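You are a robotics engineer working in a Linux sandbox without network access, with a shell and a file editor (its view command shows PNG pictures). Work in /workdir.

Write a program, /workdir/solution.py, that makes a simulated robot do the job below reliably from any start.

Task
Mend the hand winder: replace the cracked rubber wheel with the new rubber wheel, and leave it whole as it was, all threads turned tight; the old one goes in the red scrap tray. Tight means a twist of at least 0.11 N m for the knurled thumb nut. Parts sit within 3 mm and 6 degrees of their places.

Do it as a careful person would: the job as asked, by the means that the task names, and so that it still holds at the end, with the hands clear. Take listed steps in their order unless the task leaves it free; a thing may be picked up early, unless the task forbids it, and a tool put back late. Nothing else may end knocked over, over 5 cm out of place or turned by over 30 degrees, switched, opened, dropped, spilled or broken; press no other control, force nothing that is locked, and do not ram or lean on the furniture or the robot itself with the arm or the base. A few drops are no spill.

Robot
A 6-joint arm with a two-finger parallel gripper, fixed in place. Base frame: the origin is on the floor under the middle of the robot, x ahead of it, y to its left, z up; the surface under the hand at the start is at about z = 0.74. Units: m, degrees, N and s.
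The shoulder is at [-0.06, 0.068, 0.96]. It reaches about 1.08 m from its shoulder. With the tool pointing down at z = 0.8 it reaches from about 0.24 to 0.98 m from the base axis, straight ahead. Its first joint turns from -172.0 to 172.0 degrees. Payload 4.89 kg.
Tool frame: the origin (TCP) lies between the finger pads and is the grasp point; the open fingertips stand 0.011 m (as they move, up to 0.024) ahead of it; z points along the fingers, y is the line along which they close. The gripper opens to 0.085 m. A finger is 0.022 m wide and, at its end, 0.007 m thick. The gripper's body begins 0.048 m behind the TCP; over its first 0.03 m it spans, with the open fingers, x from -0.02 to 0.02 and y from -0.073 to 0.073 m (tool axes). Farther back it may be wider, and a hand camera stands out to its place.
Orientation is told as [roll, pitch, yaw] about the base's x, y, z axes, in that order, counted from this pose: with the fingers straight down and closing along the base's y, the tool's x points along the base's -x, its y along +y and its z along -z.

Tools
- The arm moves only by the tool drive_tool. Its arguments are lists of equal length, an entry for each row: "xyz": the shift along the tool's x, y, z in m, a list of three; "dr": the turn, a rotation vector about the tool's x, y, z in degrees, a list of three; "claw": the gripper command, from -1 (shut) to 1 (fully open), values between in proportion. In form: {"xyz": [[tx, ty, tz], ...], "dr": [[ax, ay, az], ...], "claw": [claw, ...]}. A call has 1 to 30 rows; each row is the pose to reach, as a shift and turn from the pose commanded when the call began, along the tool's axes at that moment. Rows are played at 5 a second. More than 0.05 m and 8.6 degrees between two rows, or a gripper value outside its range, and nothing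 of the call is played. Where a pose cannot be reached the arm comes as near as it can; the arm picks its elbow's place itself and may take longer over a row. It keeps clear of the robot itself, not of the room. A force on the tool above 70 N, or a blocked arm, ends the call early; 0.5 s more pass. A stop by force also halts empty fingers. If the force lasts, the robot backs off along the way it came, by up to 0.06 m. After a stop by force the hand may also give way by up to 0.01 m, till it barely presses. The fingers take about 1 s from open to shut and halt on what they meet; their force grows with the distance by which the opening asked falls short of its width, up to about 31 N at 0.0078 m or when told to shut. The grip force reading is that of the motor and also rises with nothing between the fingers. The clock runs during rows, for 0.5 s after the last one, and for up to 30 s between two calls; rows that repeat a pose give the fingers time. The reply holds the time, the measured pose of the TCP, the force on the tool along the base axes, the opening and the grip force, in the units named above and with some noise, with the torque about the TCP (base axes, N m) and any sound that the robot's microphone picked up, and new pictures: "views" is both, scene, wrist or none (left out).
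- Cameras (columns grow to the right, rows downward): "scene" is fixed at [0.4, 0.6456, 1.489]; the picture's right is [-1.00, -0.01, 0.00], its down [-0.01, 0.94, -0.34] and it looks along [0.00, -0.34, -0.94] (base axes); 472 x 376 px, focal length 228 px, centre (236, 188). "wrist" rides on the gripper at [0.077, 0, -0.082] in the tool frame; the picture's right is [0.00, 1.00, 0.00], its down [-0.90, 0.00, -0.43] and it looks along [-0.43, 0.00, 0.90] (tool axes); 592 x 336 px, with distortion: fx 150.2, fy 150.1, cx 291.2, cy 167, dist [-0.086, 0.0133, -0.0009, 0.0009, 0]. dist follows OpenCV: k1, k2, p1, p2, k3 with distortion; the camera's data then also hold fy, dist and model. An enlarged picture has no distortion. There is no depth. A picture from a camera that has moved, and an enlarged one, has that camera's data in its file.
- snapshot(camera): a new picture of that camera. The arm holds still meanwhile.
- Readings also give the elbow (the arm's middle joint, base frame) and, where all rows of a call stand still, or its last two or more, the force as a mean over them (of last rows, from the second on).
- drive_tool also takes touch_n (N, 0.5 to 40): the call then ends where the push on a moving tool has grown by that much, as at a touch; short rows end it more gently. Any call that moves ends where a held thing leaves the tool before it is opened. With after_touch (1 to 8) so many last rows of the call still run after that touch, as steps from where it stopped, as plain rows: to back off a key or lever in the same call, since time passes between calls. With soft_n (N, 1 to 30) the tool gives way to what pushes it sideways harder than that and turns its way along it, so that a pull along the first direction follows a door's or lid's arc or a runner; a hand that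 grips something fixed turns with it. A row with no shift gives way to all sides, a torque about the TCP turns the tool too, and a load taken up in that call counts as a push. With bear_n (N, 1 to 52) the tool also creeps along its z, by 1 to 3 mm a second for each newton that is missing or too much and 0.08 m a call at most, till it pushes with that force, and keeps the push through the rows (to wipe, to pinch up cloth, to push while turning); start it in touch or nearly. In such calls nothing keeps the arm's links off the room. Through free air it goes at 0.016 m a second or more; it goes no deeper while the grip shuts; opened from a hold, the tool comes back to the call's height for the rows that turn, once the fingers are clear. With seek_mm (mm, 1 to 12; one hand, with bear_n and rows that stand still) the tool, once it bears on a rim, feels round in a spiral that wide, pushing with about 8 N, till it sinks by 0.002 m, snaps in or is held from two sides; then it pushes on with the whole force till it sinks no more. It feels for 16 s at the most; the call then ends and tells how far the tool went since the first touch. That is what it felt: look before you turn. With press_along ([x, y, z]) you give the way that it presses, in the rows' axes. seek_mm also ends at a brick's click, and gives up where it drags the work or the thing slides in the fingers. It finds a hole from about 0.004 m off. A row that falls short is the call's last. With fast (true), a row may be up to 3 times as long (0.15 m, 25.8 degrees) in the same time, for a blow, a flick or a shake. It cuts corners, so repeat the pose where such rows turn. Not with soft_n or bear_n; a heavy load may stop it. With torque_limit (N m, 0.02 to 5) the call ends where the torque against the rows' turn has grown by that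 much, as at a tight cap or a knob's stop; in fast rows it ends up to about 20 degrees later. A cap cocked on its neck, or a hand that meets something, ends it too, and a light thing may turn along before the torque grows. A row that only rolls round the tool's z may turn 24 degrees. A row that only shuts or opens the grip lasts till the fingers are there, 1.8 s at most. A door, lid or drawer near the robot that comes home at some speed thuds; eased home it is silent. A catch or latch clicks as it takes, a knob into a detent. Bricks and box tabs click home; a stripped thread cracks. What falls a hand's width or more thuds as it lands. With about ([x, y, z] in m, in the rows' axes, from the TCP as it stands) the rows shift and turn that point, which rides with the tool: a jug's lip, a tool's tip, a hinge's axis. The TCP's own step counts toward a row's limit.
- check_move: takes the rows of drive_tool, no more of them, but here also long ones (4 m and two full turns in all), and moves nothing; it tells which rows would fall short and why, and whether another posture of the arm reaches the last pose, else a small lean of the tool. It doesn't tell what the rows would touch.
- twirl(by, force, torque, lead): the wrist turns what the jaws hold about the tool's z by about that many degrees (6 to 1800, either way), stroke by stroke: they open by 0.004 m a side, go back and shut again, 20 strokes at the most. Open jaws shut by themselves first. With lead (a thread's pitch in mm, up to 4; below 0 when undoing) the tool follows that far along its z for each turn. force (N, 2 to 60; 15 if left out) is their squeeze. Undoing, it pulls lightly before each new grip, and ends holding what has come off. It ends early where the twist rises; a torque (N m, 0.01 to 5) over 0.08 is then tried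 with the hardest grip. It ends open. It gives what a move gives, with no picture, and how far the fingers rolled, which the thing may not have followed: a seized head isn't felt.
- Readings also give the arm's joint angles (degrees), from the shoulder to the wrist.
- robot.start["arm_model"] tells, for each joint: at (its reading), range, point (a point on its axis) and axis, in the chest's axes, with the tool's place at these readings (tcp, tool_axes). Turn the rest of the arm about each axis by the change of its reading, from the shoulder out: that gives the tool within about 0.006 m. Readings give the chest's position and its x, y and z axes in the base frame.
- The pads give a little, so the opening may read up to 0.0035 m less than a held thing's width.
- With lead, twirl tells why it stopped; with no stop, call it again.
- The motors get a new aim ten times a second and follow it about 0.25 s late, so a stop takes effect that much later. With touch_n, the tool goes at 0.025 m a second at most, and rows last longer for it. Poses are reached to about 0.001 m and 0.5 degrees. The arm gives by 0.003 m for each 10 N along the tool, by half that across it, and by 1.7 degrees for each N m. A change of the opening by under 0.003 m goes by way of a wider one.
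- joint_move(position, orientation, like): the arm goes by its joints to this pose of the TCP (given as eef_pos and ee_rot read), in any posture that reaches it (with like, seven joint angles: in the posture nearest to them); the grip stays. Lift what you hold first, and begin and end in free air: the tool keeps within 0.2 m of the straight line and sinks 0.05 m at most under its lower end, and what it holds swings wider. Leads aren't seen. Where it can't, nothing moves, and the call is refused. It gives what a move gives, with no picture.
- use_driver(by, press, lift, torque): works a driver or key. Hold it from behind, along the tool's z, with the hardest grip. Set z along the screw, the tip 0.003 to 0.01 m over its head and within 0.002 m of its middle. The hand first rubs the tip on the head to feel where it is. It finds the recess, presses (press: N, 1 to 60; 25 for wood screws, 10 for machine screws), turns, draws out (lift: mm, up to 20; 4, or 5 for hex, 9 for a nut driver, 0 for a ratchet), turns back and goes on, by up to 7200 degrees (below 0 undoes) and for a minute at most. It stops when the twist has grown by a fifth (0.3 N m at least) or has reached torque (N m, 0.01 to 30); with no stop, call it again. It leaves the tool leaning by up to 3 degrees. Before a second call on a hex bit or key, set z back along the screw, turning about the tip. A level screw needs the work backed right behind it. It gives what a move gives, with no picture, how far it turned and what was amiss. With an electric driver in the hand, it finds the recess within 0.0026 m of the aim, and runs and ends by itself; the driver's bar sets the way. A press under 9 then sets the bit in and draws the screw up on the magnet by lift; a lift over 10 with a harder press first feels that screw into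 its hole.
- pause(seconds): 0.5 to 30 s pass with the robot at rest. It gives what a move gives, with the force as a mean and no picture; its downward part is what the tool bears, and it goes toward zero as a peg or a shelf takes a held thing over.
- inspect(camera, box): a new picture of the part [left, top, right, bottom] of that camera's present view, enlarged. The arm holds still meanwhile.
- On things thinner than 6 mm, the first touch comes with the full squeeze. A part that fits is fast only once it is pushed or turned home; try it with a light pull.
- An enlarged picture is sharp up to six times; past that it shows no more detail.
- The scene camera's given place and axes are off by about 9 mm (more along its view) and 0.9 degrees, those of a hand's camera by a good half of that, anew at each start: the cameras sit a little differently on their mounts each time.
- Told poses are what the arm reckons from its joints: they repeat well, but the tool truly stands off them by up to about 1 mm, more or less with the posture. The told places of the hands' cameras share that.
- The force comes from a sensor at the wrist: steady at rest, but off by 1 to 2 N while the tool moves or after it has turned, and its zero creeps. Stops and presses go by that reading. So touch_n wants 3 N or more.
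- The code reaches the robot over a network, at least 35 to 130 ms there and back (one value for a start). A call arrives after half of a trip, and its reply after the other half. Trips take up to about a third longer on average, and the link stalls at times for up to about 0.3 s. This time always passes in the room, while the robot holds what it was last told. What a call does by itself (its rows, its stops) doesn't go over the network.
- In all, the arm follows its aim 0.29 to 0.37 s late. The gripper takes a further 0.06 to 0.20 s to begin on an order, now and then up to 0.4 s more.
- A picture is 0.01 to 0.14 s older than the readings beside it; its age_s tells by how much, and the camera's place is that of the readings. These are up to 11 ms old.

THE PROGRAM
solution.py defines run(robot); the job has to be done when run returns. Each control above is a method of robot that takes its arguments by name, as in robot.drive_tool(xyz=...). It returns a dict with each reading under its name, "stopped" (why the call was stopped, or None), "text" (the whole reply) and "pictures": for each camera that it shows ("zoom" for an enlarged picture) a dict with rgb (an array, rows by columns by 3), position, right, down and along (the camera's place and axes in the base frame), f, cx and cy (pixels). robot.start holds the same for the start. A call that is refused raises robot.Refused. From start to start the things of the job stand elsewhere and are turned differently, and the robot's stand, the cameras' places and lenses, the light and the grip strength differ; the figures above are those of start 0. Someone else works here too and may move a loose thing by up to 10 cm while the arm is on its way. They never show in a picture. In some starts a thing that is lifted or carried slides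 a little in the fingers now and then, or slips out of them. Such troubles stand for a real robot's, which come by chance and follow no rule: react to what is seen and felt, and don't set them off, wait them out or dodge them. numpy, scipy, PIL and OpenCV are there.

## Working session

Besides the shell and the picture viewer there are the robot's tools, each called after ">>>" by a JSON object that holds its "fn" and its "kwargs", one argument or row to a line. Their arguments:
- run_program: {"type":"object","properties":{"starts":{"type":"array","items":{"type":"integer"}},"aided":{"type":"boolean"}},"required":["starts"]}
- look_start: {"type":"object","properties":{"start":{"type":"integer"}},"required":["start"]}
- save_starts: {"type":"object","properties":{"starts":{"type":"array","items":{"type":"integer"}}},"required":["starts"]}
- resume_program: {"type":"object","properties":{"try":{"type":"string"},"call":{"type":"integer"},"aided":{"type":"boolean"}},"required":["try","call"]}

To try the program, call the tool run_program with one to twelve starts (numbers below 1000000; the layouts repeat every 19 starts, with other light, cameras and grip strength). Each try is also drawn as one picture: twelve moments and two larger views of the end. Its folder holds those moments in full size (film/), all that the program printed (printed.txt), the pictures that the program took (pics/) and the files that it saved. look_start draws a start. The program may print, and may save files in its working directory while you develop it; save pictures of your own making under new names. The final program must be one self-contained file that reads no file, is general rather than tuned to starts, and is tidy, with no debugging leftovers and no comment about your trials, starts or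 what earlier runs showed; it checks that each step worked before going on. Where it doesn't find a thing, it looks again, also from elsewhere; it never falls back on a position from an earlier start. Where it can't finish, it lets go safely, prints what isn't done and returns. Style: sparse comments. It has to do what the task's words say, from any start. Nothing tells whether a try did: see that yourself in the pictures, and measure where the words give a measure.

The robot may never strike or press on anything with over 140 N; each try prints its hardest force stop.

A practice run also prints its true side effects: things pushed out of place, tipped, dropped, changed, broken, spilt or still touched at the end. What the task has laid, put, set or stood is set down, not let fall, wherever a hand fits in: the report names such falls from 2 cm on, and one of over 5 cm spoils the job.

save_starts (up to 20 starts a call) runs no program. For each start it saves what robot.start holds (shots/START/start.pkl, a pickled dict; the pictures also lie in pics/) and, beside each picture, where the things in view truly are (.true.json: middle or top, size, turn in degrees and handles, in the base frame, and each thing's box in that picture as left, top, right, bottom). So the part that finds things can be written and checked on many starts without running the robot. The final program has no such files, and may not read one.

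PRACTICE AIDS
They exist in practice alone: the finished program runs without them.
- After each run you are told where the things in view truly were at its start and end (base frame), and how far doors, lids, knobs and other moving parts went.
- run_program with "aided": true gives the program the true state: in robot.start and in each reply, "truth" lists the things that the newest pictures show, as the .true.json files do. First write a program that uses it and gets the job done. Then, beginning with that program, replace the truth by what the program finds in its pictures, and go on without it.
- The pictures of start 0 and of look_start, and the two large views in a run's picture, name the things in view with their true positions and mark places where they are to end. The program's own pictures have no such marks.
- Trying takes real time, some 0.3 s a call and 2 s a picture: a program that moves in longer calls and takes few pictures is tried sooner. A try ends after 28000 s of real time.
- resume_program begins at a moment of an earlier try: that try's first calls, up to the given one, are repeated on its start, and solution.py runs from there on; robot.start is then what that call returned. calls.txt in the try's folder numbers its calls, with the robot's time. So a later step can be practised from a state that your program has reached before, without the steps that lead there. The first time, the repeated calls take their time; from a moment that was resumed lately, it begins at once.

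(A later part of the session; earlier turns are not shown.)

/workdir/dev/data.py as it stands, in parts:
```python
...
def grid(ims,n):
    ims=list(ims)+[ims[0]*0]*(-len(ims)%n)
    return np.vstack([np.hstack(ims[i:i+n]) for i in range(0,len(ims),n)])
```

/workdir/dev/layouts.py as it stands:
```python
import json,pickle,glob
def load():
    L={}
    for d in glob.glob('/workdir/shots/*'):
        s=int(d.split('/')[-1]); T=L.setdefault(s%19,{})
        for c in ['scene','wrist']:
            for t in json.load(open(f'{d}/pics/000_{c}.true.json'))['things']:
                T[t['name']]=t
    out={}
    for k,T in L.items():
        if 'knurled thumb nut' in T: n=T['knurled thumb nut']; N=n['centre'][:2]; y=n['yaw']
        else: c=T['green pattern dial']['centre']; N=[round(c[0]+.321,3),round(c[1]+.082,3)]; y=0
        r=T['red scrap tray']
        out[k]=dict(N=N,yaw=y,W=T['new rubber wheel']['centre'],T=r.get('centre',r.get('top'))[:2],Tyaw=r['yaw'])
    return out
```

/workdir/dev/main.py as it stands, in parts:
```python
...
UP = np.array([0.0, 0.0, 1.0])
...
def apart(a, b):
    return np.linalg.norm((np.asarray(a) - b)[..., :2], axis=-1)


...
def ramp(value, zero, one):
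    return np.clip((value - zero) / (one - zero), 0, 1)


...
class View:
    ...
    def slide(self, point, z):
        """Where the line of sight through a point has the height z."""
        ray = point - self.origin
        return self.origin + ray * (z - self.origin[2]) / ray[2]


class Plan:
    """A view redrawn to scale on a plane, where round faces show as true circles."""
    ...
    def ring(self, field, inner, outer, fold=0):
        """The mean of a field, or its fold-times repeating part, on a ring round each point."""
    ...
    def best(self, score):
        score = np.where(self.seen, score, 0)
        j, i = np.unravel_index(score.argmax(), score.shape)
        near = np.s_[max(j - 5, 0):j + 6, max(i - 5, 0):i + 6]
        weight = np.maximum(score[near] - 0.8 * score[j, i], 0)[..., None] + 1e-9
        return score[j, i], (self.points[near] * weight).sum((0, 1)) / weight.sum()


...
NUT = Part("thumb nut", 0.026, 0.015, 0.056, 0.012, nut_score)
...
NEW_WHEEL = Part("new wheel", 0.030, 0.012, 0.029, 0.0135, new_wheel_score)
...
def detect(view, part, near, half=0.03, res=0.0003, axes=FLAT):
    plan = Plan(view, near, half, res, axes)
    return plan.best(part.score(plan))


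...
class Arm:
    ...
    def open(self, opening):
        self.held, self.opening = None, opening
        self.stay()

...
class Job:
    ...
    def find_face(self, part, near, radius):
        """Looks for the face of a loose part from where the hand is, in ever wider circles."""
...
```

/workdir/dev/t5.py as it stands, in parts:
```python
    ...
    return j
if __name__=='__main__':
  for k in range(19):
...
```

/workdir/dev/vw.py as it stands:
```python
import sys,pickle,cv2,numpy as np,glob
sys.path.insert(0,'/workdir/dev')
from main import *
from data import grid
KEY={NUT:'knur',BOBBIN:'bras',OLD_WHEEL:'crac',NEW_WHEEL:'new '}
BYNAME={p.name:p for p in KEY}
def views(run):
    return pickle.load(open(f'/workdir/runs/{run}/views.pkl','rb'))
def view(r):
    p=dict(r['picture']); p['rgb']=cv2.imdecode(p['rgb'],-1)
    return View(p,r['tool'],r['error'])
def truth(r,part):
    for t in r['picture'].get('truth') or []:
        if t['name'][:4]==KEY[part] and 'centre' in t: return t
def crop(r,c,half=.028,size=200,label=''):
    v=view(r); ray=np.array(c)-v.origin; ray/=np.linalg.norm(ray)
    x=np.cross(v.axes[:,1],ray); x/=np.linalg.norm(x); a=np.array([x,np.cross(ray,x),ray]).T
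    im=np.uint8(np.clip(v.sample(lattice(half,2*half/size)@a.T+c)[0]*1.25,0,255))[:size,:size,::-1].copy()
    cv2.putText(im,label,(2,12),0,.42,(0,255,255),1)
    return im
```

>>> {"fn": "run_program", "kwargs": {
  "starts": [69,76,77,78,81,83,87,93],
  "aided": true
}}

```text
start 69: the program ran to its end; ended at 737 s after 473 calls; force stops 0; side effects: bw nut is still touched; picture: runs/015_start69/film.png
truly, at the start (base frame, m): new rubber wheel middle [0.629, 0.114, 0.746], turned 91.0 degrees; knurled thumb nut middle [0.767, -0.184, 0.788], turned -90.0 degrees; red scrap tray top [0.654, -0.198, 0.744], turned -170.0 degrees; green pattern dial middle [0.685, 0.138, 0.896], turned to -60.0 degrees (shut -60.0, open 60.0); red scrap tray middle [0.654, -0.198, 0.752], turned 10.0 degrees; blue spares tray middle [0.632, -0.018, 0.748], turned -90.0 degrees; winder crank middle [0.767, -0.116, 0.764], turned to 0.0 degrees (shut 0.0, open 360.0); winder reel middle [0.781, -0.249, 0.779], turned 90.0 degrees
truly, at the end (base frame, m): knurled thumb nut middle [0.598, -0.289, 0.774], turned 141.0 degrees; cracked rubber wheel middle [0.653, -0.201, 0.75], turned -94.0 degrees; red scrap tray top [0.648, -0.199, 0.744], turned -173.0 degrees; red scrap tray middle [0.648, -0.199, 0.752], turned 7.0 degrees; winder reel middle [0.781, -0.249, 0.779], turned 90.0 degrees; winder crank middle [0.767, -0.116, 0.764], turned to 0.0 degrees (shut 0.0, open 360.0); blue spares tray middle [0.632, -0.018, 0.748], turned -90.0 degrees; winder leaflet middle [0.946, -0.163, 0.873], turned -87.0 degrees; green pattern dial middle [0.685, 0.138, 0.896], turned to -60.0 degrees (shut -60.0, open 60.0)
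truly, parts that move: green pattern dial turns from -60 (shut) to 60 (open) degrees: -60 at the start, -60 to -60 on the way, -60 at the end; winder crank turns from 0 (shut) to 360 (open) degrees: 0 at the start, 0 to 0 on the way, 0 at the end; cream lifter lever turns from 0 (shut) to 55 (open) degrees: 0 at the start, 0 to 0 on the way, 0 at the end; red trip lever slides from 0 (shut) to 36 (open) mm: 0 at the start, 0 to 0 on the way, 0 at the end
Trying again: the thumb nut left the fingers.
Trying again: the cracked wheel left the fingers.
Trying again: the new wheel left the fingers.
Trying again: the thumb nut left the fingers.
Trying again: the fingers missed the thumb nut.
Trying again: the fingers missed the thumb nut.
Trying again: the fingers missed the thumb nut.
Trying again: the thumb nut left the fingers.
Trying again: the hand was stopped on its way.
Trying again: the hand was stopped on its way.
Trying again: the hand was stopped on its way.
Trying again: the hand was stopped on its way.
Trying again: the hand was stopped on its way.
Stopped: it failed too often. Not done: turn the thumb nut tight, check the scrap tray.
The hand is not clear: the hand was stopped on its way.

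start 76: the program ran to its end; ended at 782 s after 467 calls; force stops 0; side effects: none; picture: runs/015_start76/film.png
truly, at the start (base frame, m): new rubber wheel middle [0.387, 0.558, 0.746], turned -47.0 degrees; knurled thumb nut middle [0.534, 0.617, 0.788], turned 0.0 degrees; cracked rubber wheel middle [0.534, 0.617, 0.763], turned 0.0 degrees; red scrap tray top [0.503, 0.5, 0.744], turned -82.0 degrees; red scrap tray middle [0.503, 0.5, 0.752], turned 98.0 degrees; green pattern dial middle [0.213, 0.535, 0.896], turned to -60.0 degrees (shut -60.0, open 60.0); blue spares tray middle [0.369, 0.482, 0.748], turned 0.0 degrees; winder crank middle [0.466, 0.617, 0.764], turned to 0.0 degrees (shut 0.0, open 360.0); winder reel middle [0.6, 0.631, 0.779], turned 180.0 degrees
truly, at the end (base frame, m): new rubber wheel middle [0.534, 0.617, 0.763], turned -114.0 degrees; brass bobbin middle [0.534, 0.616, 0.775], turned -82.0 degrees; knurled thumb nut middle [0.534, 0.617, 0.789], turned 103.0 degrees; cracked rubber wheel middle [0.501, 0.501, 0.75], turned 0.0 degrees; red scrap tray top [0.503, 0.5, 0.744], turned -82.0 degrees; red scrap tray middle [0.503, 0.5, 0.752], turned 98.0 degrees; winder crank middle [0.466, 0.617, 0.764], turned to -1.9 degrees (shut 0.0, open 360.0); winder reel middle [0.6, 0.631, 0.779], turned 180.0 degrees; green pattern dial middle [0.213, 0.535, 0.896], turned to -60.0 degrees (shut -60.0, open 60.0); blue spares tray middle [0.369, 0.482, 0.748], turned 0.0 degrees; winder leaflet middle [0.526, 0.797, 0.873], turned -8.0 degrees
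truly, parts that move: green pattern dial turns from -60 (shut) to 60 (open) degrees: -60 at the start, -60 to -60 on the way, -60 at the end; winder crank turns from 0 (shut) to 360 (open) degrees: 0 at the start, -1.9 to 0.2 on the way, -1.9 at the end; cream lifter lever turns from 0 (shut) to 55 (open) degrees: 0 at the start, 0 to 0 on the way, 0 at the end
Trying again: the bobbin left the fingers.
Trying again: the bobbin left the fingers.
Trying again: the bobbin left the fingers.
Trying again: the bobbin left the fingers.
Trying again: the bobbin left the fingers.
The winder is mended.

start 77: the program ran to its end; ended at 507 s after 261 calls; force stops 0; side effects: none; picture: runs/015_start77/film.png
truly, at the start (base frame, m): knurled thumb nut middle [0.717, -0.334, 0.788], turned -90.0 degrees; red scrap tray top [0.602, -0.361, 0.744], turned -26.0 degrees
truly, at the end (base frame, m): new rubber wheel middle [0.81, -0.428, 0.755], turned 134.0 degrees; brass bobbin middle [0.557, -0.507, 0.746], turned -122.0 degrees; knurled thumb nut middle [0.621, -0.266, 0.747], turned 12.0 degrees; cracked rubber wheel middle [0.606, -0.362, 0.75], turned -90.0 degrees; red scrap tray top [0.602, -0.361, 0.744], turned -26.0 degrees; winder reel middle [0.731, -0.399, 0.779], turned 78.0 degrees; winder leaflet middle [0.927, -0.287, 0.873], turned -82.0 degrees; winder crank middle [0.717, -0.266, 0.764], turned to -0.4 degrees (shut 0.0, open 360.0); red scrap tray middle [0.602, -0.361, 0.752], turned 154.0 degrees; blue spares tray middle [0.582, -0.168, 0.748], turned -90.0 degrees
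truly, parts that move: green pattern dial turns from -60 (shut) to 60 (open) degrees: -60 at the start, -60 to -60 on the way, -60 at the end; winder crank turns from 0 (shut) to 360 (open) degrees: 0 at the start, -0.4 to 0 on the way, -0.4 at the end; cream lifter lever turns from 0 (shut) to 55 (open) degrees: 0 at the start, 0 to 0 on the way, 0 at the end
Trying again: the new wheel left the fingers.
Trying again: the new wheel left the fingers.
Trying again: the new wheel left the fingers.
Trying again: the hand was stopped on its way.
Trying again: the hand was stopped on its way.
Trying again: the hand was stopped on its way.
Trying again: the hand was stopped on its way.
Trying again: the hand was stopped on its way.
Trying again: the hand was stopped on its way.
Trying again: the hand was stopped on its way.
Stopped: it failed too often. Not done: fit the new wheel, refit the bobbin, turn the thumb nut tight, check the scrap tray.

start 78: the program ran to its end; ended at 928 s after 642 calls; force stops 0; side effects: none; picture: runs/015_start78/film.png
truly, at the start (base frame, m): new rubber wheel middle [0.487, 0.534, 0.746], turned -27.0 degrees; brass bobbin middle [0.534, 0.617, 0.775], turned 0.0 degrees; knurled thumb nut middle [0.534, 0.617, 0.788], turned 0.0 degrees; cracked rubber wheel middle [0.534, 0.617, 0.763], turned 0.0 degrees; red scrap tray top [0.664, 0.482, 0.744], turned 180.0 degrees; green pattern dial middle [0.213, 0.535, 0.896], turned to -60.0 degrees (shut -60.0, open 60.0); blue spares tray middle [0.369, 0.482, 0.748], turned 0.0 degrees; winder crank middle [0.466, 0.617, 0.764], turned to 0.0 degrees (shut 0.0, open 360.0); cream lifter lever middle [0.088, 0.576, 0.893], turned to 0.0 degrees (shut 0.0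, open 55.0); red scrap tray middle [0.664, 0.482, 0.752], turned 0.0 degrees; winder reel middle [0.6, 0.631, 0.779], turned 180.0 degrees
truly, at the end (base frame, m): knurled thumb nut middle [0.534, 0.617, 0.789], turned -5.0 degrees; cracked rubber wheel middle [0.663, 0.485, 0.75], turned -60.0 degrees; red scrap tray top [0.664, 0.482, 0.744], turned 180.0 degrees; red scrap tray middle [0.664, 0.482, 0.752], turned 0.0 degrees; winder reel middle [0.6, 0.631, 0.779], turned 180.0 degrees; winder crank middle [0.466, 0.617, 0.764], turned to 0.0 degrees (shut 0.0, open 360.0); winder leaflet middle [0.515, 0.805, 0.873], turned -3.0 degrees; blue spares tray middle [0.369, 0.482, 0.748], turned 0.0 degrees
truly, parts that move: green pattern dial turns from -60 (shut) to 60 (open) degrees: -60 at the start, -60 to -60 on the way, -60 at the end; winder crank turns from 0 (shut) to 360 (open) degrees: 0 at the start, 0 to 0 on the way, 0 at the end; cream lifter lever turns from 0 (shut) to 55 (open) degrees: 0 at the start, 0 to 0 on the way, 0 at the end
Trying again: the cracked wheel left the fingers.
Trying again: the thumb nut left the fingers.
Trying again: the thumb nut left the fingers.
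Trying again: the thumb nut left the fingers.
Trying again: the thumb nut left the fingers.
Trying again: the thumb nut left the fingers.
The winder is mended.

start 81: the program ran to its end; ended at 512 s after 289 calls; force stops 0; side effects: none; picture: runs/015_start81/film.png
truly, at the start (base frame, m): new rubber wheel middle [0.292, 0.522, 0.75], turned 115.0 degrees; knurled thumb nut middle [0.484, 0.617, 0.788], turned 0.0 degrees; red scrap tray top [0.465, 0.48, 0.744], turned -126.0 degrees; green pattern dial middle [0.163, 0.535, 0.896], turned to -60.0 degrees (shut -60.0, open 60.0); cream lifter lever middle [0.038, 0.576, 0.893], turned to 0.0 degrees (shut 0.0, open 55.0); blue spares tray middle [0.267, 0.509, 0.748], turned 8.0 degrees
truly, at the end (base frame, m): new rubber wheel middle [0.434, 0.529, 0.755], turned -114.0 degrees; brass bobbin middle [0.372, 0.521, 0.746], turned -1.0 degrees; knurled thumb nut middle [0.581, 0.521, 0.747], turned 98.0 degrees; cracked rubber wheel middle [0.465, 0.482, 0.75], turned -6.0 degrees; winder leaflet middle [0.441, 0.81, 0.873], turned -10.0 degrees; winder crank middle [0.416, 0.617, 0.764], turned to -0.0 degrees (shut 0.0, open 360.0); winder reel middle [0.55, 0.631, 0.779], turned -180.0 degrees; blue spares tray middle [0.268, 0.509, 0.748], turned 8.0 degrees; red trip lever middle [-0.057, 0.633, 0.872], slid to 0.0 (shut 0.0, open 0.036)
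truly, parts that move: green pattern dial turns from -60 (shut) to 60 (open) degrees: -60 at the start, -60 to -60 on the way, -60 at the end; cream lifter lever turns from 0 (shut) to 55 (open) degrees: 0 at the start, 0 to 0 on the way, 0 at the end; winder crank turns from 0 (shut) to 360 (open) degrees: 0 at the start, 0 to 0 on the way, -0 at the end; red trip lever slides from 0 (shut) to 36 (open) mm: 0 at the start, 0 to 0 on the way, 0 at the end
Trying again: the bobbin left the fingers.
Trying again: the cracked wheel left the fingers.
Trying again: the new wheel left the fingers.
Trying again: the hand was stopped on its way.
Trying again: the hand was stopped on its way.
Trying again: the hand was stopped on its way.
Trying again: the hand was stopped on its way.
Trying again: the hand was stopped on its way.
Trying again: the hand was stopped on its way.
Trying again: the hand was stopped on its way.
Trying again: the hand was stopped on its way.
Trying again: the hand was stopped on its way.
Stopped: it failed too often. Not done: fit the new wheel, refit the bobbin, turn the thumb nut tight, check the scrap tray.

start 83: the program ran to its end; ended at 979 s after 624 calls; force stops 0; side effects: none; picture: runs/015_start83/film.png
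truly, at the start (base frame, m): new rubber wheel middle [0.531, 0.499, 0.746], turned 31.0 degrees; knurled thumb nut middle [0.534, 0.667, 0.788], turned 0.0 degrees; red scrap tray top [0.664, 0.532, 0.744], turned 180.0 degrees; red trip lever middle [-0.006, 0.683, 0.872], slid to 0.0 (shut 0.0, open 0.036); green pattern dial middle [0.213, 0.585, 0.896], turned to -60.0 degrees (shut -60.0, open 60.0)
truly, at the end (base frame, m): knurled thumb nut middle [0.534, 0.667, 0.789], turned -147.0 degrees; cracked rubber wheel middle [0.666, 0.532, 0.75], turned -35.0 degrees; red scrap tray top [0.664, 0.531, 0.744], turned -179.0 degrees; red scrap tray middle [0.664, 0.531, 0.752], turned 1.0 degrees; winder reel middle [0.601, 0.681, 0.779], turned 179.0 degrees; winder crank middle [0.466, 0.667, 0.764], turned to -1.5 degrees (shut 0.0, open 360.0); winder leaflet middle [0.563, 0.847, 0.873], turned 3.0 degrees; blue spares tray middle [0.369, 0.532, 0.748], turned 0.0 degrees
truly, parts that move: red trip lever slides from 0 (shut) to 36 (open) mm: 0 at the start, 0 to 0 on the way, 0 at the end; green pattern dial turns from -60 (shut) to 60 (open) degrees: -60 at the start, -60 to -60 on the way, -60 at the end; winder crank turns from 0 (shut) to 360 (open) degrees: 0 at the start, -1.5 to 0 on the way, -1.5 at the end; cream lifter lever turns from 0 (shut) to 55 (open) degrees: 0 at the start, 0 to 0 on the way, 0 at the end
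Trying again: the thumb nut left the fingers.
Trying again: the cracked wheel left the fingers.
Trying again: the bobbin left the fingers.
Trying again: the thumb nut left the fingers.
Trying again: the thumb nut left the fingers.
Trying again: the thumb nut left the fingers.
Trying again: the thumb nut left the fingers.
Trying again: the thumb nut left the fingers.
The winder is mended.

start 87: the program ran to its end; ended at 840 s after 469 calls; force stops 0; side effects: none; picture: runs/015_start87/film.png
truly, at the start (base frame, m): new rubber wheel middle [0.435, 0.43, 0.746], turned -95.0 degrees; brass bobbin middle [0.484, 0.617, 0.775], turned 0.0 degrees; knurled thumb nut middle [0.484, 0.617, 0.788], turned 0.0 degrees; cracked rubber wheel middle [0.484, 0.617, 0.763], turned 0.0 degrees; red scrap tray top [0.614, 0.482, 0.744], turned 180.0 degrees; red scrap tray middle [0.614, 0.482, 0.752], turned 0.0 degrees
truly, at the end (base frame, m): knurled thumb nut middle [0.484, 0.617, 0.789], turned -70.0 degrees; cracked rubber wheel middle [0.616, 0.479, 0.75], turned -89.0 degrees; red scrap tray top [0.614, 0.482, 0.744], turned 180.0 degrees; red scrap tray middle [0.614, 0.482, 0.752], turned 0.0 degrees; winder reel middle [0.55, 0.631, 0.779], turned 180.0 degrees; winder crank middle [0.416, 0.617, 0.764], turned to -1.7 degrees (shut 0.0, open 360.0); winder leaflet middle [0.483, 0.778, 0.873], turned 0.0 degrees; blue spares tray middle [0.319, 0.482, 0.748], turned 0.0 degrees
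truly, parts that move: green pattern dial turns from -60 (shut) to 60 (open) degrees: -60 at the start, -60 to -60 on the way, -60 at the end; winder crank turns from 0 (shut) to 360 (open) degrees: 0 at the start, -1.7 to 0 on the way, -1.7 at the end; cream lifter lever turns from 0 (shut) to 55 (open) degrees: 0 at the start, 0 to 0 on the way, 0 at the end
Trying again: the bobbin left the fingers.
Trying again: the cracked wheel left the fingers.
Trying again: the bobbin left the fingers.
Trying again: the bobbin left the fingers.
The winder is mended.

start 93: the program ran to its end; ended at 1060 s after 636 calls; force stops 0; side effects: none; picture: runs/015_start93/film.png
truly, at the start (base frame, m): new rubber wheel middle [0.31, 0.678, 0.746], turned 86.0 degrees; brass bobbin middle [0.334, 0.617, 0.775], turned 0.0 degrees; knurled thumb nut middle [0.334, 0.617, 0.788], turned 0.0 degrees; cracked rubber wheel middle [0.334, 0.617, 0.763], turned 0.0 degrees; red scrap tray top [0.464, 0.482, 0.744], turned 180.0 degrees; red scrap tray middle [0.464, 0.482, 0.752], turned 0.0 degrees; winder reel middle [0.4, 0.631, 0.779], turned 180.0 degrees; blue spares tray middle [0.169, 0.482, 0.748], turned 0.0 degrees
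truly, at the end (base frame, m): new rubber wheel middle [0.334, 0.617, 0.763], turned 52.0 degrees; brass bobbin middle [0.339, 0.721, 0.753], turned 5.0 degrees; knurled thumb nut middle [0.335, 0.521, 0.747], turned 103.0 degrees; cracked rubber wheel middle [0.469, 0.484, 0.75], turned -59.0 degrees; red scrap tray top [0.464, 0.482, 0.744], turned 180.0 degrees; winder leaflet middle [0.337, 0.828, 0.873], turned 1.0 degrees; winder reel middle [0.4, 0.631, 0.779], turned 180.0 degrees; winder crank middle [0.266, 0.617, 0.764], turned to 0.0 degrees (shut 0.0, open 360.0); green pattern dial middle [0.013, 0.535, 0.896], turned to -60.0 degrees (shut -60.0, open 60.0); red scrap tray middle [0.464, 0.482, 0.752], turned 0.0 degrees; blue spares tray middle [0.169, 0.482, 0.748], turned 0.0 degrees
truly, parts that move: winder crank turns from 0 (shut) to 360 (open) degrees: 0 at the start, 0 to 0 on the way, 0 at the end; green pattern dial turns from -60 (shut) to 60 (open) degrees: -60 at the start, -60 to -60 on the way, -60 at the end; cream lifter lever turns from 0 (shut) to 55 (open) degrees: 0 at the start, 0 to 0 on the way, 0 at the end
Trying again: the new wheel left the fingers.
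Trying again: the new wheel left the fingers.
Trying again: the new wheel left the fingers.
Trying again: the fingers missed the new wheel.
Trying again: the new wheel left the fingers.
Trying again: the bobbin left the fingers.
Trying again: the fingers missed the bobbin.
Trying again: the fingers missed the bobbin.
Trying again: the fingers missed the bobbin.
Trying again: the fingers missed the bobbin.
Trying again: the fingers missed the bobbin.
Trying again: the fingers missed the bobbin.
Trying again: the fingers missed the bobbin.
Trying again: the fingers missed the bobbin.
Trying again: the fingers missed the bobbin.
Stopped: it failed too often. Not done: refit the bobbin, turn the thumb nut tight, check the scrap tray.
```

```bash
cd /workdir && python dev/drops.py 015; cat > dev/around.sh <<'E'
#!/bin/bash
# around.sh run pattern nth before after
f=/workdir/runs/$1/log.txt
grep -v "^> \(grasp_for\|top_on\|look_at\|fly\|hover\|find_face\|survey\|find_stray\|offset\|attempt\|thread\|mount\|screw_on\)\|fit_tray\|^! \(hover\|appr\|thread\|mount\|screw\|pick\)\|^= find_face.*False" $f | awk '!(/^= detect.*0.125/ && !/-> \(0\.[5-9]/)' > /tmp/l.txt
n=$(grep -n "$2" /tmp/l.txt | sed -n "$3p" | cut -d: -f1)
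sed -n "$((n-$4)),$((n+$5))p" /tmp/l.txt | sed -E 's/stopped in row/STOP/; s/the force on the tool changed.*aske?d?/touch/; s/, /,/g; s/([^0-9])0\.([0-9])/\1.\2/g; s/ +/ /g; s/ t[0-9]+ n/ n/; s/ Tz [-.0-9]+//; s/truth [a-z ]+([a-z]{3}) \[/\1 [/; s/.touch_n.: //' | cut -c1-130
E
chmod +x dev/around.sh; dev/around.sh 015_start81 "Retry('the hand was" 1 14 10; echo; dev/around.sh 015_start77 "Retry('the hand was" 1 12 10
```

```text
69 thu#109 116,-88,115>78,-73,13 T90 | cra#150 15,-111,118>14,-101,10 T0 | new#206 -153,-126,114>-170,-137,10 T0 | *thu#270 72,-71,66>67,-59,13 T90 | thu#408 114,-168,55>91,-131,13 T90 right 6
76 bob#121 -1,0,76>? | bob#132 34,-74,119>130,-167,13 T90 | bob#213 12,-215,115>10,-258,6 T0 | bob#229 -0,-1,152>2,1,53 T28 | bob#274 -21,-240,115>0,-238,6 T0 right 2
77 new#155 -2,-0,152>173,-117,6 T180 | new#176 137,-94,116>170,-120,6 T180 | new#191 -1,1,152>94,93,15 T90 right 0
78 cra#140 133,-134,118>136,-134,10 T0 | thu#208 -1,-0,92>35,-28,25 T90 | thu#256 -81,-200,116>-77,-194,13 T90 | thu#302 -80,-200,55>-77,-199,13 T90 | thu#377 -59,-217,115>-29,-222,7 T180 | thu#424 -60,-220,115>-81,-204,13 T90 right 5
81 bob#128 -111,-96,90>-112,-96,6 T0 | cra#148 -17,-138,102>-16,-137,10 T0 | new#188 -21,-48,151>-50,-88,15 T90 right 0
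83 *thu#116 1,-84,57>2,-77,7 T180 | cra#158 96,-98,120>43,-61,6 T0 | bob#211 1,-1,152>15,-25,25 T90 | thu#320 -71,-207,55>-48,-163,7 T180 | thu#363 -47,-163,116>-45,-163,7 T180 | *thu#439 -77,-218,55>-78,-218,7 T0 | thu#456 0,0,92>4,-55,10 T31 | thu#475 1,-15,152>-16,-108,7 T0 right 4
87 bob#126 -29,-54,81>-22,-72,13 T90 | cra#154 13,-31,92>-20,-12,35 T180 | bob#274 3,-172,55>3,-203,6 T180 | bob#292 -1,-1,151>25,-112,6 T180 right 1
93 new#177 0,0,152>-2,81,6 T0 | new#213 -13,-70,126>-48,-108,14 T141 | new#247 -22,-97,115>-30,-132,6 T0 | new#278 -51,-161,55>-68,-201,6 T0 | bob#309 1,0,152>5,103,12 T90 right 9
sed: invalid option -- '1'
Usage: sed [OPTION]... {script-only-if-no-other-script} [input-file]...

  -n, --quiet, --silent
                 suppress automatic printing of pattern space
      --debug
                 annotate program execution
  -e script, --expression=script
                 add the script to the commands to be executed
  -f script-file, --file=script-file
                 add the contents of script-file to the commands to be executed
  --follow-symlinks
                 follow symlinks when processing in place
  -i[SUFFIX], --in-place[=SUFFIX]
                 edit files in place (makes backup if SUFFIX supplied)
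  -l N, --line-length=N
                 specify the desired line-wrap length for the 'l' command
  --posix
                 disable all GNU extensions.
  -E, -r, --regexp-extended
                 use extended regular expressions in the script
                 (for portability use POSIX -E).
  -s, --separate
                 consider files as separate rather than as a single,
                 continuous long stream.
      --sandbox
                 operate in sandbox mode (disable e/r/w commands).
  -u, --unbuffered
                 load minimal amounts of data from the input files and flush
                 the output buffers more often
  -z, --null-data
                 separate lines by NUL characters
      --help     display this help and exit
      --version  output version information and exit

If no -e, --expression, -f, or --file option is given, then the first
non-option argument is taken as the sed script to interpret.  All
remaining arguments are names of input files; if no input files are
specified, then the standard input is read.

GNU sed home page: <https://www.gnu.org/software/sed/>.
General help using GNU software: <https://www.gnu.org/gethelp/>.
sed: invalid option -- '1'
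Usage: sed [OPTION]... {script-only-if-no-other-script} [input-file]...

  -n, --quiet, --silent
                 suppress automatic printing of pattern space
      --debug
                 annotate program execution
  -e script, --expression=script
                 add the script to the commands to be executed
  -f script-file, --file=script-file
                 add the contents of script-file to the commands to be executed
  --follow-symlinks
                 follow symlinks when processing in place
  -i[SUFFIX], --in-place[=SUFFIX]
                 edit files in place (makes backup if SUFFIX supplied)
  -l N, --line-length=N
                 specify the desired line-wrap length for the 'l' command
  --posix
                 disable all GNU extensions.
  -E, -r, --regexp-extended
                 use extended regular expressions in the script
                 (for portability use POSIX -E).
  -s, --separate
                 consider files as separate rather than as a single,
                 continuous long stream.
      --sandbox
                 operate in sandbox mode (disable e/r/w commands).
  -u, --unbuffered
                 load minimal amounts of data from the input files and flush
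                 the output buffers more often
  -z, --null-data
                 separate lines by NUL characters
      --help     display this help and exit
      --version  output version information and exit

If no -e, --expression, -f, or --file option is given, then the first
non-option argument is taken as the sed script to interpret.  All
remaining arguments are names of input files; if no input files are
specified, then the standard input is read.

GNU sed home page: <https://www.gnu.org/software/sed/>.
General help using GNU software: <https://www.gnu.org/gethelp/>.
```

```bash
cd /workdir && sed -i 's/\^! \\(hover\\|appr\\|thread\\|mount\\|screw\\|pick\\)/^! \\(appr\\|thread\\|mount\\|screw\\)/' dev/around.sh; dev/around.sh 015_start81 "Retry('the hand was" 1 14 10; echo; dev/around.sh 015_start77 "Retry('the hand was" 1 10 6; echo;  dev/around.sh 015_start69 "Retry('the hand was" 1 12 8
```

```text
 #225 n3 [.5226,.6523,1.0796] [-.1,.0,90.5] F [.7,.2,-1.3] w .0848 
= detect(view227,new wheel,[.5789,.7314,.7517],.125,.0006) -> (.8198,[.4838,.6177,.7517])
= detect(view228,new wheel,[.5789,.5314,.7517],.125,.0006) -> (.8319,[.484,.618,.7517])
= detect(view229,new wheel,[.3789,.7314,.7517],.125,.0006) -> (.8511,[.4839,.6176,.7517])
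= detect(view233,new wheel,[.3789,.9314,.7517],.125,.0006) -> (.5784,[.384,.9683,.7517])
= detect(view234,new wheel,[.3789,.5314,.7517],.125,.0006) -> (.842,[.4839,.6181,.7517])
= find_face(new wheel,[.5789,.7314,.7517],.3) -> True
= grasp_for(new wheel,[.384,.9683,.7517],(0,14,-14)) -> (58.49,14,.044)
 #236 n2 [.5226,.6523,1.0797] [-.1,-.1,90.5] F [.6,.4,-1.2] w .0447 
> approach([.384,.9683,.7517],(58.49,14,.044))
 #237 n5 [.446,.7003,1.0797] [-.2,.0,80.0] F [.9,.7,-2.1] w .0447 
 #238 n4 [.3785,.7338,1.08] [-.1,.0,69.3] F [1.5,1.4,-3.1] w .0447 
 #239 n4 [.3228,.7563,1.0798] [.2,.2,58.4] F [1.8,1.6,-3.8] w .0447 
 #240 n16 [.3456,.8232,1.018] [.2,-.2,58.4] F [-.3,-.2,.1] w .0447 {8} ['out of reach'] 
! hover([.4112,1.0126,.9604],58.49) Retry('the hand was stopped on its way')
! pick_up(new wheel) Retry('the hand was stopped on its way')
> recover(new wheel)
 #241 n2 [.3456,.8231,1.0181] [.2,-.2,58.4] F [-.5,-.4,.3] w .0408 
> pick_up(new wheel)
= grasp_for(new wheel,[.384,.9683,.7517],(0,14,-14)) -> (112.5,14,.044)
 #242 n2 [.3456,.8231,1.0181] [.2,-.2,58.4] F [-.2,-.3,.1] w .0447 
> approach([.384,.9683,.7517],(112.5,14,.044))
 #243 n5 [.3219,.7549,1.0798] [.0,.0,58.4] F [.1,.2,.0] w .0447 
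 #244 n5 [.3039,.7619,1.0801] [.0,.1,85.3] F [-.8,-1.4,2.4] w .0447 
 #245 n5 [.2894,.7663,1.0802] [.0,.1,112.4] F [-1.4,-2.0,3.6] w .0447 

= detect(view222,new wheel,[.9015,-.4181,.7523],.045,.0004) -> (.7395,[.9213,-.4252,.7523])
= look_at(new wheel) -> True
= grasp_for(new wheel,[.9213,-.4252,.7523],(0,14,-14)) -> (74.73,-14,.044)
 #223 n2 [.8782,-.427,.8526] [.0,-13.9,20.7] F [-1.1,.7,.8] w .0443 
> approach([.9213,-.4252,.7523],(74.73,-14,.044))
 #224 n2 [.8782,-.427,.8526] [.0,-13.9,20.7] F [-1.0,.8,.9] w .0443 
 #225 n3 [.8532,-.4362,.8514] [.1,.0,20.6] F [.1,.3,-.2] w .0443 
 #226 n5 [.7551,-.4562,.8524] [.1,.0,20.6] F [.3,.3,.0] w .0443 {8} 
 #227 n5 [.7551,-.456,.8522] [.3,-.1,74.8] F [1.7,.8,-.1] w .0443 
 #228 n8 [.8483,-.4675,.852] [-.3,.0,74.8] F [-.4,-.6,.3] w .0443 {8} ['out of reach'] 
! hover([.9076,-.4754,.961],74.73) Retry('the hand was stopped on its way')
! pick_up(new wheel) Retry('the hand was stopped on its way')
> recover(new wheel)
 #229 n2 [.8484,-.4674,.8519] [-.3,.0,74.8] F [-.4,-.3,.5] w .0405 
> pick_up(new wheel)
= grasp_for(new wheel,[.9213,-.4252,.7523],(0,14,-14)) -> (14.73,-14,.044)
 #230 n2 [.8484,-.4674,.8519] [-.3,.0,74.8] F [-.6,-.2,.3] w .0443 

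 nut [.594,-.305,.753] tilt 90 yaw 106.0
 #461 n4 [.5866,-.3044,.7795] [-.2,.2,-15.2] F [.1,-.4,-.6] w .0425 {5} 
= detect(view462,thumb nut,[.5868,-.3039,.755],.045,.0004) -> (.2358,[.6268,-.2756,.755])
= look_at(thumb nut) -> False
 #463 n6 [.5795,-.3018,.7758] [.1,-34.9,-15.4] F [.9,-.1,1.5] w .0425 
 #464 n6 [.58,-.3024,.7673] [-.1,-35.3,-15.3] F [.1,.2,.1] w .0425 {4} 
 #465 n2 [.58,-.3024,.7674] [-.1,-35.3,-15.3] F [-.3,.3,.1] w .0281 
 #466 n1 [.58,-.3024,.7674] [-.1,-35.3,-15.3] F [-.1,.5,.3] w .0281 
 #467 n4 [.5799,-.3023,.7788] [.2,-34.8,-15.5] F [-.5,.3,-1.0] w .0281 
 nut [.594,-.305,.765] tilt 90 yaw 107.0
 #468 n12 [.5977,-.3045,.78] [-.2,32.6,-15.2] F [-1.7,.2,-3.0] w .0281 STOP 12: the arm was blocked; the commanded pose is now the
 nut [.591,-.302,.761] tilt 38 yaw 140.0
! set_right(thumb nut) Retry('the hand was stopped on its way')
! pick_up(thumb nut) Retry('the hand was stopped on its way')
> recover(thumb nut)
 #469 n3 [.6004,-.3002,.7851] [-.2,35.5,-14.6] F [-2.0,.8,-3.6] w .0281 STOP 3: the arm was blocked (forearm on something outside)
 nut [.593,-.297,.767] tilt 37 yaw 140.0
! recover(thumb nut) Retry('the hand was stopped on its way')
> recover(thumb nut)
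 #470 n3 [.6009,-.2984,.7859] [-.2,36.5,-14.4] F [-2.2,.8,-3.7] w .0281 STOP 2: the arm was blocked (forearm on something outside)
 nut [.593,-.295,.768] tilt 36 yaw 140.0
```

```bash
cd /workdir && dev/around.sh 015_start93 "set_right(bobbin) Retry" 1 22 1; echo; dev/around.sh 015_start69 "set_right(thumb nut) Retry" 1 42 1 | grep -v "^= detect"
```

```text
> search(bobbin,[.3385,.7236,.7517])
 #337 n2 [.3409,.6992,.8517] [-.1,-14.2,94.9] F [.0,.2,-.2] w .0853 
 #338 n2 [.3409,.6992,.8517] [-.1,-14.2,94.9] F [.1,.0,-.4] w .0853 
 #339 n3 [.3427,.6712,.8524] [.2,.1,94.9] F [.2,.1,-.1] w .0853 
 #340 n9 [.3429,.6713,1.0801] [.2,.1,94.9] F [-.1,-.7,-.7] w .0853 
 #341 n4 [.3384,.7237,1.0798] [.1,.2,89.8] F [.7,-.6,.0] w .0853 
 #352 n2 [.3385,.7237,1.0798] [.1,.1,89.8] F [.5,-.3,.0] w .0853 
 #353 n6 [.3162,.625,1.0795] [.1,-.1,89.8] F [-.1,.3,-.7] w .0853 
 #354 n6 [.2934,.5255,1.0803] [.0,-.1,89.8] F [.0,.5,-.6] w .0853 
= find_stray(bobbin) -> True
> set_right(bobbin)
= grasp_for(bobbin,[.3376,.7239,.7517]) -> (95.02,0,.039)
 #356 n2 [.2933,.5256,1.0802] [.1,-.1,89.8] F [-.1,.2,-.6] w .0432 
> approach([.3376,.7239,.7517],(95.02,0,.039))
 #357 n6 [.3148,.6245,1.0799] [.0,.0,92.8] F [.3,-.7,-.3] w .0432 
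 #358 n6 [.3377,.7239,1.0797] [-.2,-.2,94.8] F [.1,.0,-.5] w .0432 
 #359 n11 [.3381,.7238,.8523] [-.1,.3,95.3] F [.3,-.5,.1] w .0432 {8} 
 #360 n12 [.3383,.7233,.8049] [-.1,.3,95.3] F [.1,-.5,.4] w .0432 {4} 
 #361 n11 [.3386,.7236,.783] [-.1,.3,95.3] F [.4,-.2,.2] w .0432 {4} STOP 8: touch 
 #362 n2 [.3382,.7244,.7884] [-.1,-.3,95.2] F [.3,.0,8.9] w .0 
 bin [.34,.721,.752] tilt 90 yaw 5.0
 #363 n1 [.3382,.7244,.7884] [-.1,-.3,95.2] F [-.1,-.1,9.0] w .0 
! set_right(bobbin) Retry('the fingers missed the bobbin')
! pick_up(bobbin) Retry('the fingers missed the bobbin')

= offset_in_hand(bobbin) -> ([.0001,.0006,.0],True)
 #238 n5 [.7665,-.1842,.8198] [.2,.2,-89.0] F [-.6,-.1,-.1] w .0248 {4} 
 bin [.767,-.183,.8] tilt 0 yaw -90.0
 #239 n3 [.7667,-.185,.7949] [.5,.3,-88.9] F [1.5,.8,.4] w .0248 {'bear_n': 8,'seek_mm': 4} STOP 3: it sank and bears again,or is 
 bin [.767,-.184,.775] tilt 1 yaw -90.0
 #240 n2 [.7667,-.185,.7949] [.5,.3,-88.9] F [.2,.4,-.5] w .0344 
 bin [.767,-.184,.775] tilt 0 yaw -90.0
 #241 n6 [.7661,-.1849,.8517] [.1,-.1,-88.9] F [-.6,-.1,-.4] w .0344 
 #242 n2 [.767,-.1841,.8516] [.1,-.1,-88.9] F [-.4,-.4,-.3] w .0344 {8} 
= top_on_spindle(bobbin) -> .04212
> pick_up(thumb nut)
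= grasp_for(thumb nut,[.6981,-.2552,.755],(0,14,-14)) -> (-88.9,0,.033)
 #244 n2 [.767,-.1842,.8517] [.1,-.1,-88.9] F [.1,-.3,-.5] w .0337 
> approach([.6981,-.2552,.755],(-88.9,0,.033))
 #245 n5 [.6979,-.2557,.8522] [.2,.0,-88.9] F [.7,.2,-.1] w .0337 
= look_at(thumb nut) -> False
> search(thumb nut,[.6981,-.2552,.755])
 #247 n2 [.6978,-.2555,.8523] [-.1,.2,-88.9] F [.0,-.3,-.4] w .0851 
 #248 n9 [.6981,-.2555,1.0799] [-.1,.2,-88.9] F [-.2,.0,-.1] w .0851 
 #249 n13 [.6986,-.2552,1.08] [.0,.1,.8] F [3.7,-1.2,3.1] w .0851 
 #260 n2 [.6986,-.2552,1.08] [.0,.1,.8] F [3.6,-1.8,3.4] w .0851 
 #261 n6 [.6705,-.1583,1.08] [.0,.1,.8] F [3.3,-2.0,3.8] w .0851 
= find_stray(thumb nut) -> True
> set_right(thumb nut)
= grasp_for(thumb nut,[.6954,-.2551,.755]) -> (-88.87,0,.033)
 #263 n2 [.6705,-.1586,1.0799] [.0,.1,.8] F [4.1,-1.6,3.7] w .0376 
> approach([.6954,-.2551,.755],(-88.87,0,.033))
 #264 n13 [.6962,-.2554,1.0806] [-.1,.2,-88.8] F [-.4,-.1,.2] w .0376 
 #265 n11 [.6958,-.2557,.8518] [.1,.0,-88.8] F [.0,-.4,.4] w .0376 
 #266 n12 [.6955,-.2556,.8061] [.1,.0,-88.8] F [-.1,.1,-.6] w .0376 {4} 
 #267 n11 [.6954,-.2555,.769] [.1,.0,-88.8] F [.3,-.1,.3] w .0376 {4} STOP 11: touch 
 #268 n2 [.6955,-.2554,.7695] [.1,.0,-88.8] F [.2,.6,1.5] w .0281 
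 nut [.697,-.261,.753] tilt 90 yaw 30.0
 #269 n1 [.6954,-.2555,.7695] [.1,.0,-88.8] F [.2,.0,1.1] w .0281 
= tipping_place([.06,.0,.9601]) -> ([.5868,-.3039,.74],-14.98)
 #270 n5 [.6956,-.2555,.8062] [.1,.0,-88.8] F [.3,-.5,-.5] w .0 STOP 5: the held thing left the tool; the commanded pose is 
 nut [.708,-.251,.753] tilt 90 yaw 30.0
! hover([.5868,-.3039,.755],-14.98) Retry('the thumb nut left the fingers')
! set_right(thumb nut) Retry('the thumb nut left the fingers')
! pick_up(thumb nut) Retry('the thumb nut left the fingers')
```

```bash
cd /workdir && python - <<'E'
import re,glob,numpy as np
KEY={'thu':'knur','bob':'bras','cra':'crac','new':'new '}
for d in sorted(glob.glob('runs/015_start*')):
    T={};out=[]
    for l in open(d+'/log.txt'):
        q=re.match(r'\s+truth (.*?) (\[.*\]) tilt (\S+)',l)
        if q: T[q[1][:4]]=np.array(eval(q[2])),q[3]
        m=re.match(r'\s+#(\d+).* w (\S+)',l)
        if m: n,w=m[1],m[2]
        m=re.match(r'= find_stray\((\w+).*-> (\w+)',l)
        if m: st=KEY[m[1][:3]] if m[2]=='True' else None; out.append('' if st else f'nostray#{n}'); pend=st
        m=re.match(r'= grasp_for\(.*?(\[.*?\])',l)
        if m and globals().get('pend'): out.append(f'err{np.round((eval(m[1])-T[pend][0])[:2]*1e3).astype(int).tolist()}T{T[pend][1]}'); pend=None
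    print(d[5:],' '.join(out).replace('  ',' ').replace(', ',','))
E
```

```text
015_start69  err[-27,-46]T90 err[1,7]T90 err[-1,1]T90 err[0,1]T90 err[1,1]T90 err[0,2]T90 err[0,1]T90 err[-1,7]T90 err[-2,7]T90
015_start76  err[-163,51]T90 err[-5,1]T90
015_start77 
015_start78  err[-1,5]T90 err[-2,5]T90 err[-1,10]T90 err[-1,11]T90 err[0,10]T90 err[0,9]T90 err[-2,8]T180 err[-1,8]T180 err[1,7]T90 err[1,8]T90
015_start81 
015_start83  err[0,0]T90 err[-1,1]T90 err[-1,6]T180
015_start87  err[156,-63]T90 err[-1,9]T90
015_start93  err[-1,4]T90 err[-1,4]T90 err[-2,5]T90 err[-2,5]T90 err[-3,6]T90 err[0,5]T90 err[-1,5]T90 err[-1,6]T90 err[-2,6]T90 err[-2,6]T90
```

```bash
cd /workdir && cat > dev/t7.py <<'E'
import sys,re; sys.path.insert(0,'/workdir/dev')
from vw import *
def cases(pat):
  for d in sorted(glob.glob(f'/workdir/runs/{pat}_start*')):
    V=views(d.split('/')[-1]); S=[k for k in V if V[k]['what']=='survey']
    parts=[BYNAME[m] for m in re.findall(r'> find_stray\((.*?)\)',open(d+'/log.txt').read())]
    last=None
    for k,part in zip(S[1:],parts):
        t=truth(V[k],part)
        if not t or (last is not None and apart(t['centre'],last)<.01): continue
        last=np.array(t['centre'])
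        yield d.split('start')[1],k,part,t,V[S[0]],V[k]
if __name__=='__main__':
  ims=[]
  for s,k,part,t,r0,r in cases(sys.argv[1]):
    c=np.array(t['centre'])
    a,b=Plan(view(r0),c,.045,.0015),Plan(view(r),c,.045,.0015)
    ch=np.linalg.norm(b.log-a.log,axis=-1)
    f=lambda x: cv2.resize(np.uint8(np.clip(x,0,255)),(122,122),interpolation=cv2.INTER_NEAREST)
    im=f(np.exp(b.log)[...,::-1]); d=f(np.dstack([ch*400]*3))
    cv2.putText(im,f'{s}#{k}',(2,12),0,.4,(0,255,255)); cv2.drawMarker(d,(61,61),(0,0,255),0,8)
    ims+= [im,d]
  cv2.imwrite('/workdir/v/a.png',grid(ims,8))
E
python dev/t7.py 015
```

```text
(no output)
```

View /workdir/v/a.png

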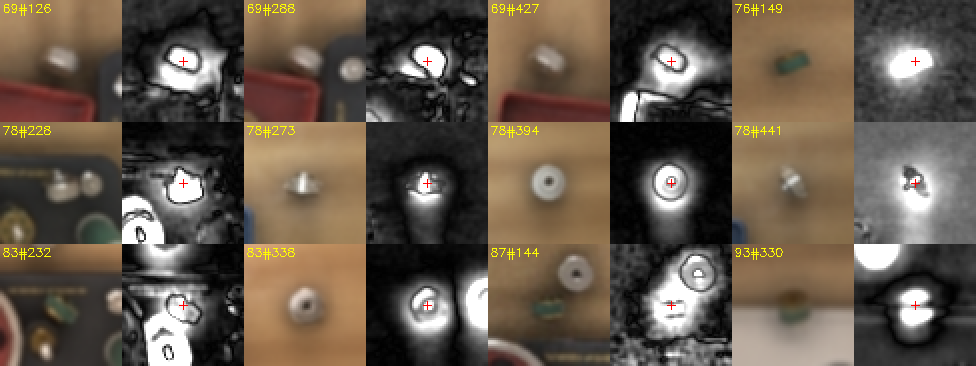

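```bash
cd /workdir && cat > dev/t8.py <<'E'
import sys; sys.path.insert(0,'/workdir/dev')
from t7 import *
for s,k,part,t,r0,r in cases(sys.argv[1]):
    v=view(r); a,b=Plan(view(r0),r0['near'],.36,.0015),Plan(v,r0['near'],.36,.0015)
    z=r0['near'][2]; c=v.slide(np.array(t['centre']),z)
    seen=ndimage.binary_erosion(a.seen&b.seen,iterations=4)
    d=b.log-a.log; d-=np.median(d[seen],0)
    known=[q['centre'] for p in KEY if p is not part for q in [truth(r,p)] if q]+[truth(r0,NEW_WHEEL)['centre'],np.array(truth(r0,NUT)['centre'])-UP*.012]
    lum=d.mean(-1); hue=np.linalg.norm(d-lum[...,None],axis=-1)
    sharp=abs(lum-cv2.GaussianBlur(lum,(0,0),2.5))
    out=[]
    for ch in (ramp(np.linalg.norm(d,axis=-1),.12,.4),ramp(hue+sharp,.06,.25),ramp(hue+2*sharp,.1,.3),ramp(hue+1.5*sharp,.12,.3)):
        ch=ch*seen
        for p in known: ch[apart(b.points,v.slide(np.array(p),z))<.02]=0
        sc=b.ring(ch,0,.013)-b.ring(ch,.022,.034)
        near=apart(b.points,c)<.025
        s1,p=b.best(sc*near); s2,p2=b.best(sc*~near)
        out.append(f"{s1:.2f}/{s2:.2f} {np.round((p-c)[:2]*1e3).astype(int)}")
    print(s,k,part.name[:3],t['tilt'],*out,np.round(p2-known[-1],2)[:2],sep=' | ')
E
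python dev/t8.py 015
```

```text
69 | 126 | thu | 90 | 0.65/0.44 [10  6] | 0.74/0.42 [2 0] | 0.75/0.48 [1 2] | 0.71/0.42 [2 1] | [ 0.03 -0.01]
69 | 288 | thu | 90 | 0.75/0.43 [-1  0] | 0.81/0.38 [1 1] | 0.83/0.44 [1 1] | 0.79/0.37 [2 1] | [ 0.03 -0.01]
69 | 427 | thu | 90 | 0.61/0.55 [-1  7] | 0.77/0.62 [ 0 -2] | 0.79/0.66 [ 0 -1] | 0.74/0.63 [ 0 -2] | [-0.05 -0.04]
76 | 149 | bob | 90 | 0.97/0.45 [-5  2] | 0.58/0.40 [0 2] | 0.61/0.46 [0 2] | 0.54/0.40 [-1  2] | [0.01 0.03]
78 | 228 | thu | 90 | 0.79/0.69 [-1  7] | 0.85/0.44 [1 4] | 0.87/0.49 [1 4] | 0.83/0.44 [1 5] | [0.01 0.03]
78 | 273 | thu | 90 | 0.81/0.69 [-1 10] | 0.85/0.44 [-1  3] | 0.87/0.54 [-1  3] | 0.80/0.44 [-1  3] | [0.21 0.2 ]
78 | 394 | thu | 180 | 0.87/0.69 [-1  5] | 1.00/0.48 [-1  1] | 1.00/0.58 [-1  1] | 0.99/0.49 [-1  1] | [0.23 0.22]
78 | 441 | thu | 90 | 0.78/0.68 [1 7] | 0.76/0.46 [0 1] | 0.78/0.50 [0 1] | 0.68/0.45 [0 1] | [0.01 0.03]
83 | 232 | bob | 90 | 0.69/0.49 [ 1 -2] | 0.67/0.50 [0 1] | 0.65/0.62 [-1  0] | 0.63/0.53 [-1  1] | [0.21 0.21]
83 | 338 | thu | 180 | 0.87/0.52 [0 6] | 0.98/0.54 [0 0] | 0.96/0.61 [0 0] | 0.93/0.56 [0 0] | [0.21 0.21]
87 | 144 | bob | 90 | 0.69/0.46 [-5  5] | 0.69/0.37 [0 2] | 0.71/0.41 [0 2] | 0.67/0.38 [0 2] | [0.01 0.03]
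93 | 330 | bob | 90 | 0.92/0.45 [-1  4] | 0.66/0.37 [1 1] | 0.72/0.44 [1 1] | 0.61/0.35 [1 1] | [0.01 0.03]
```

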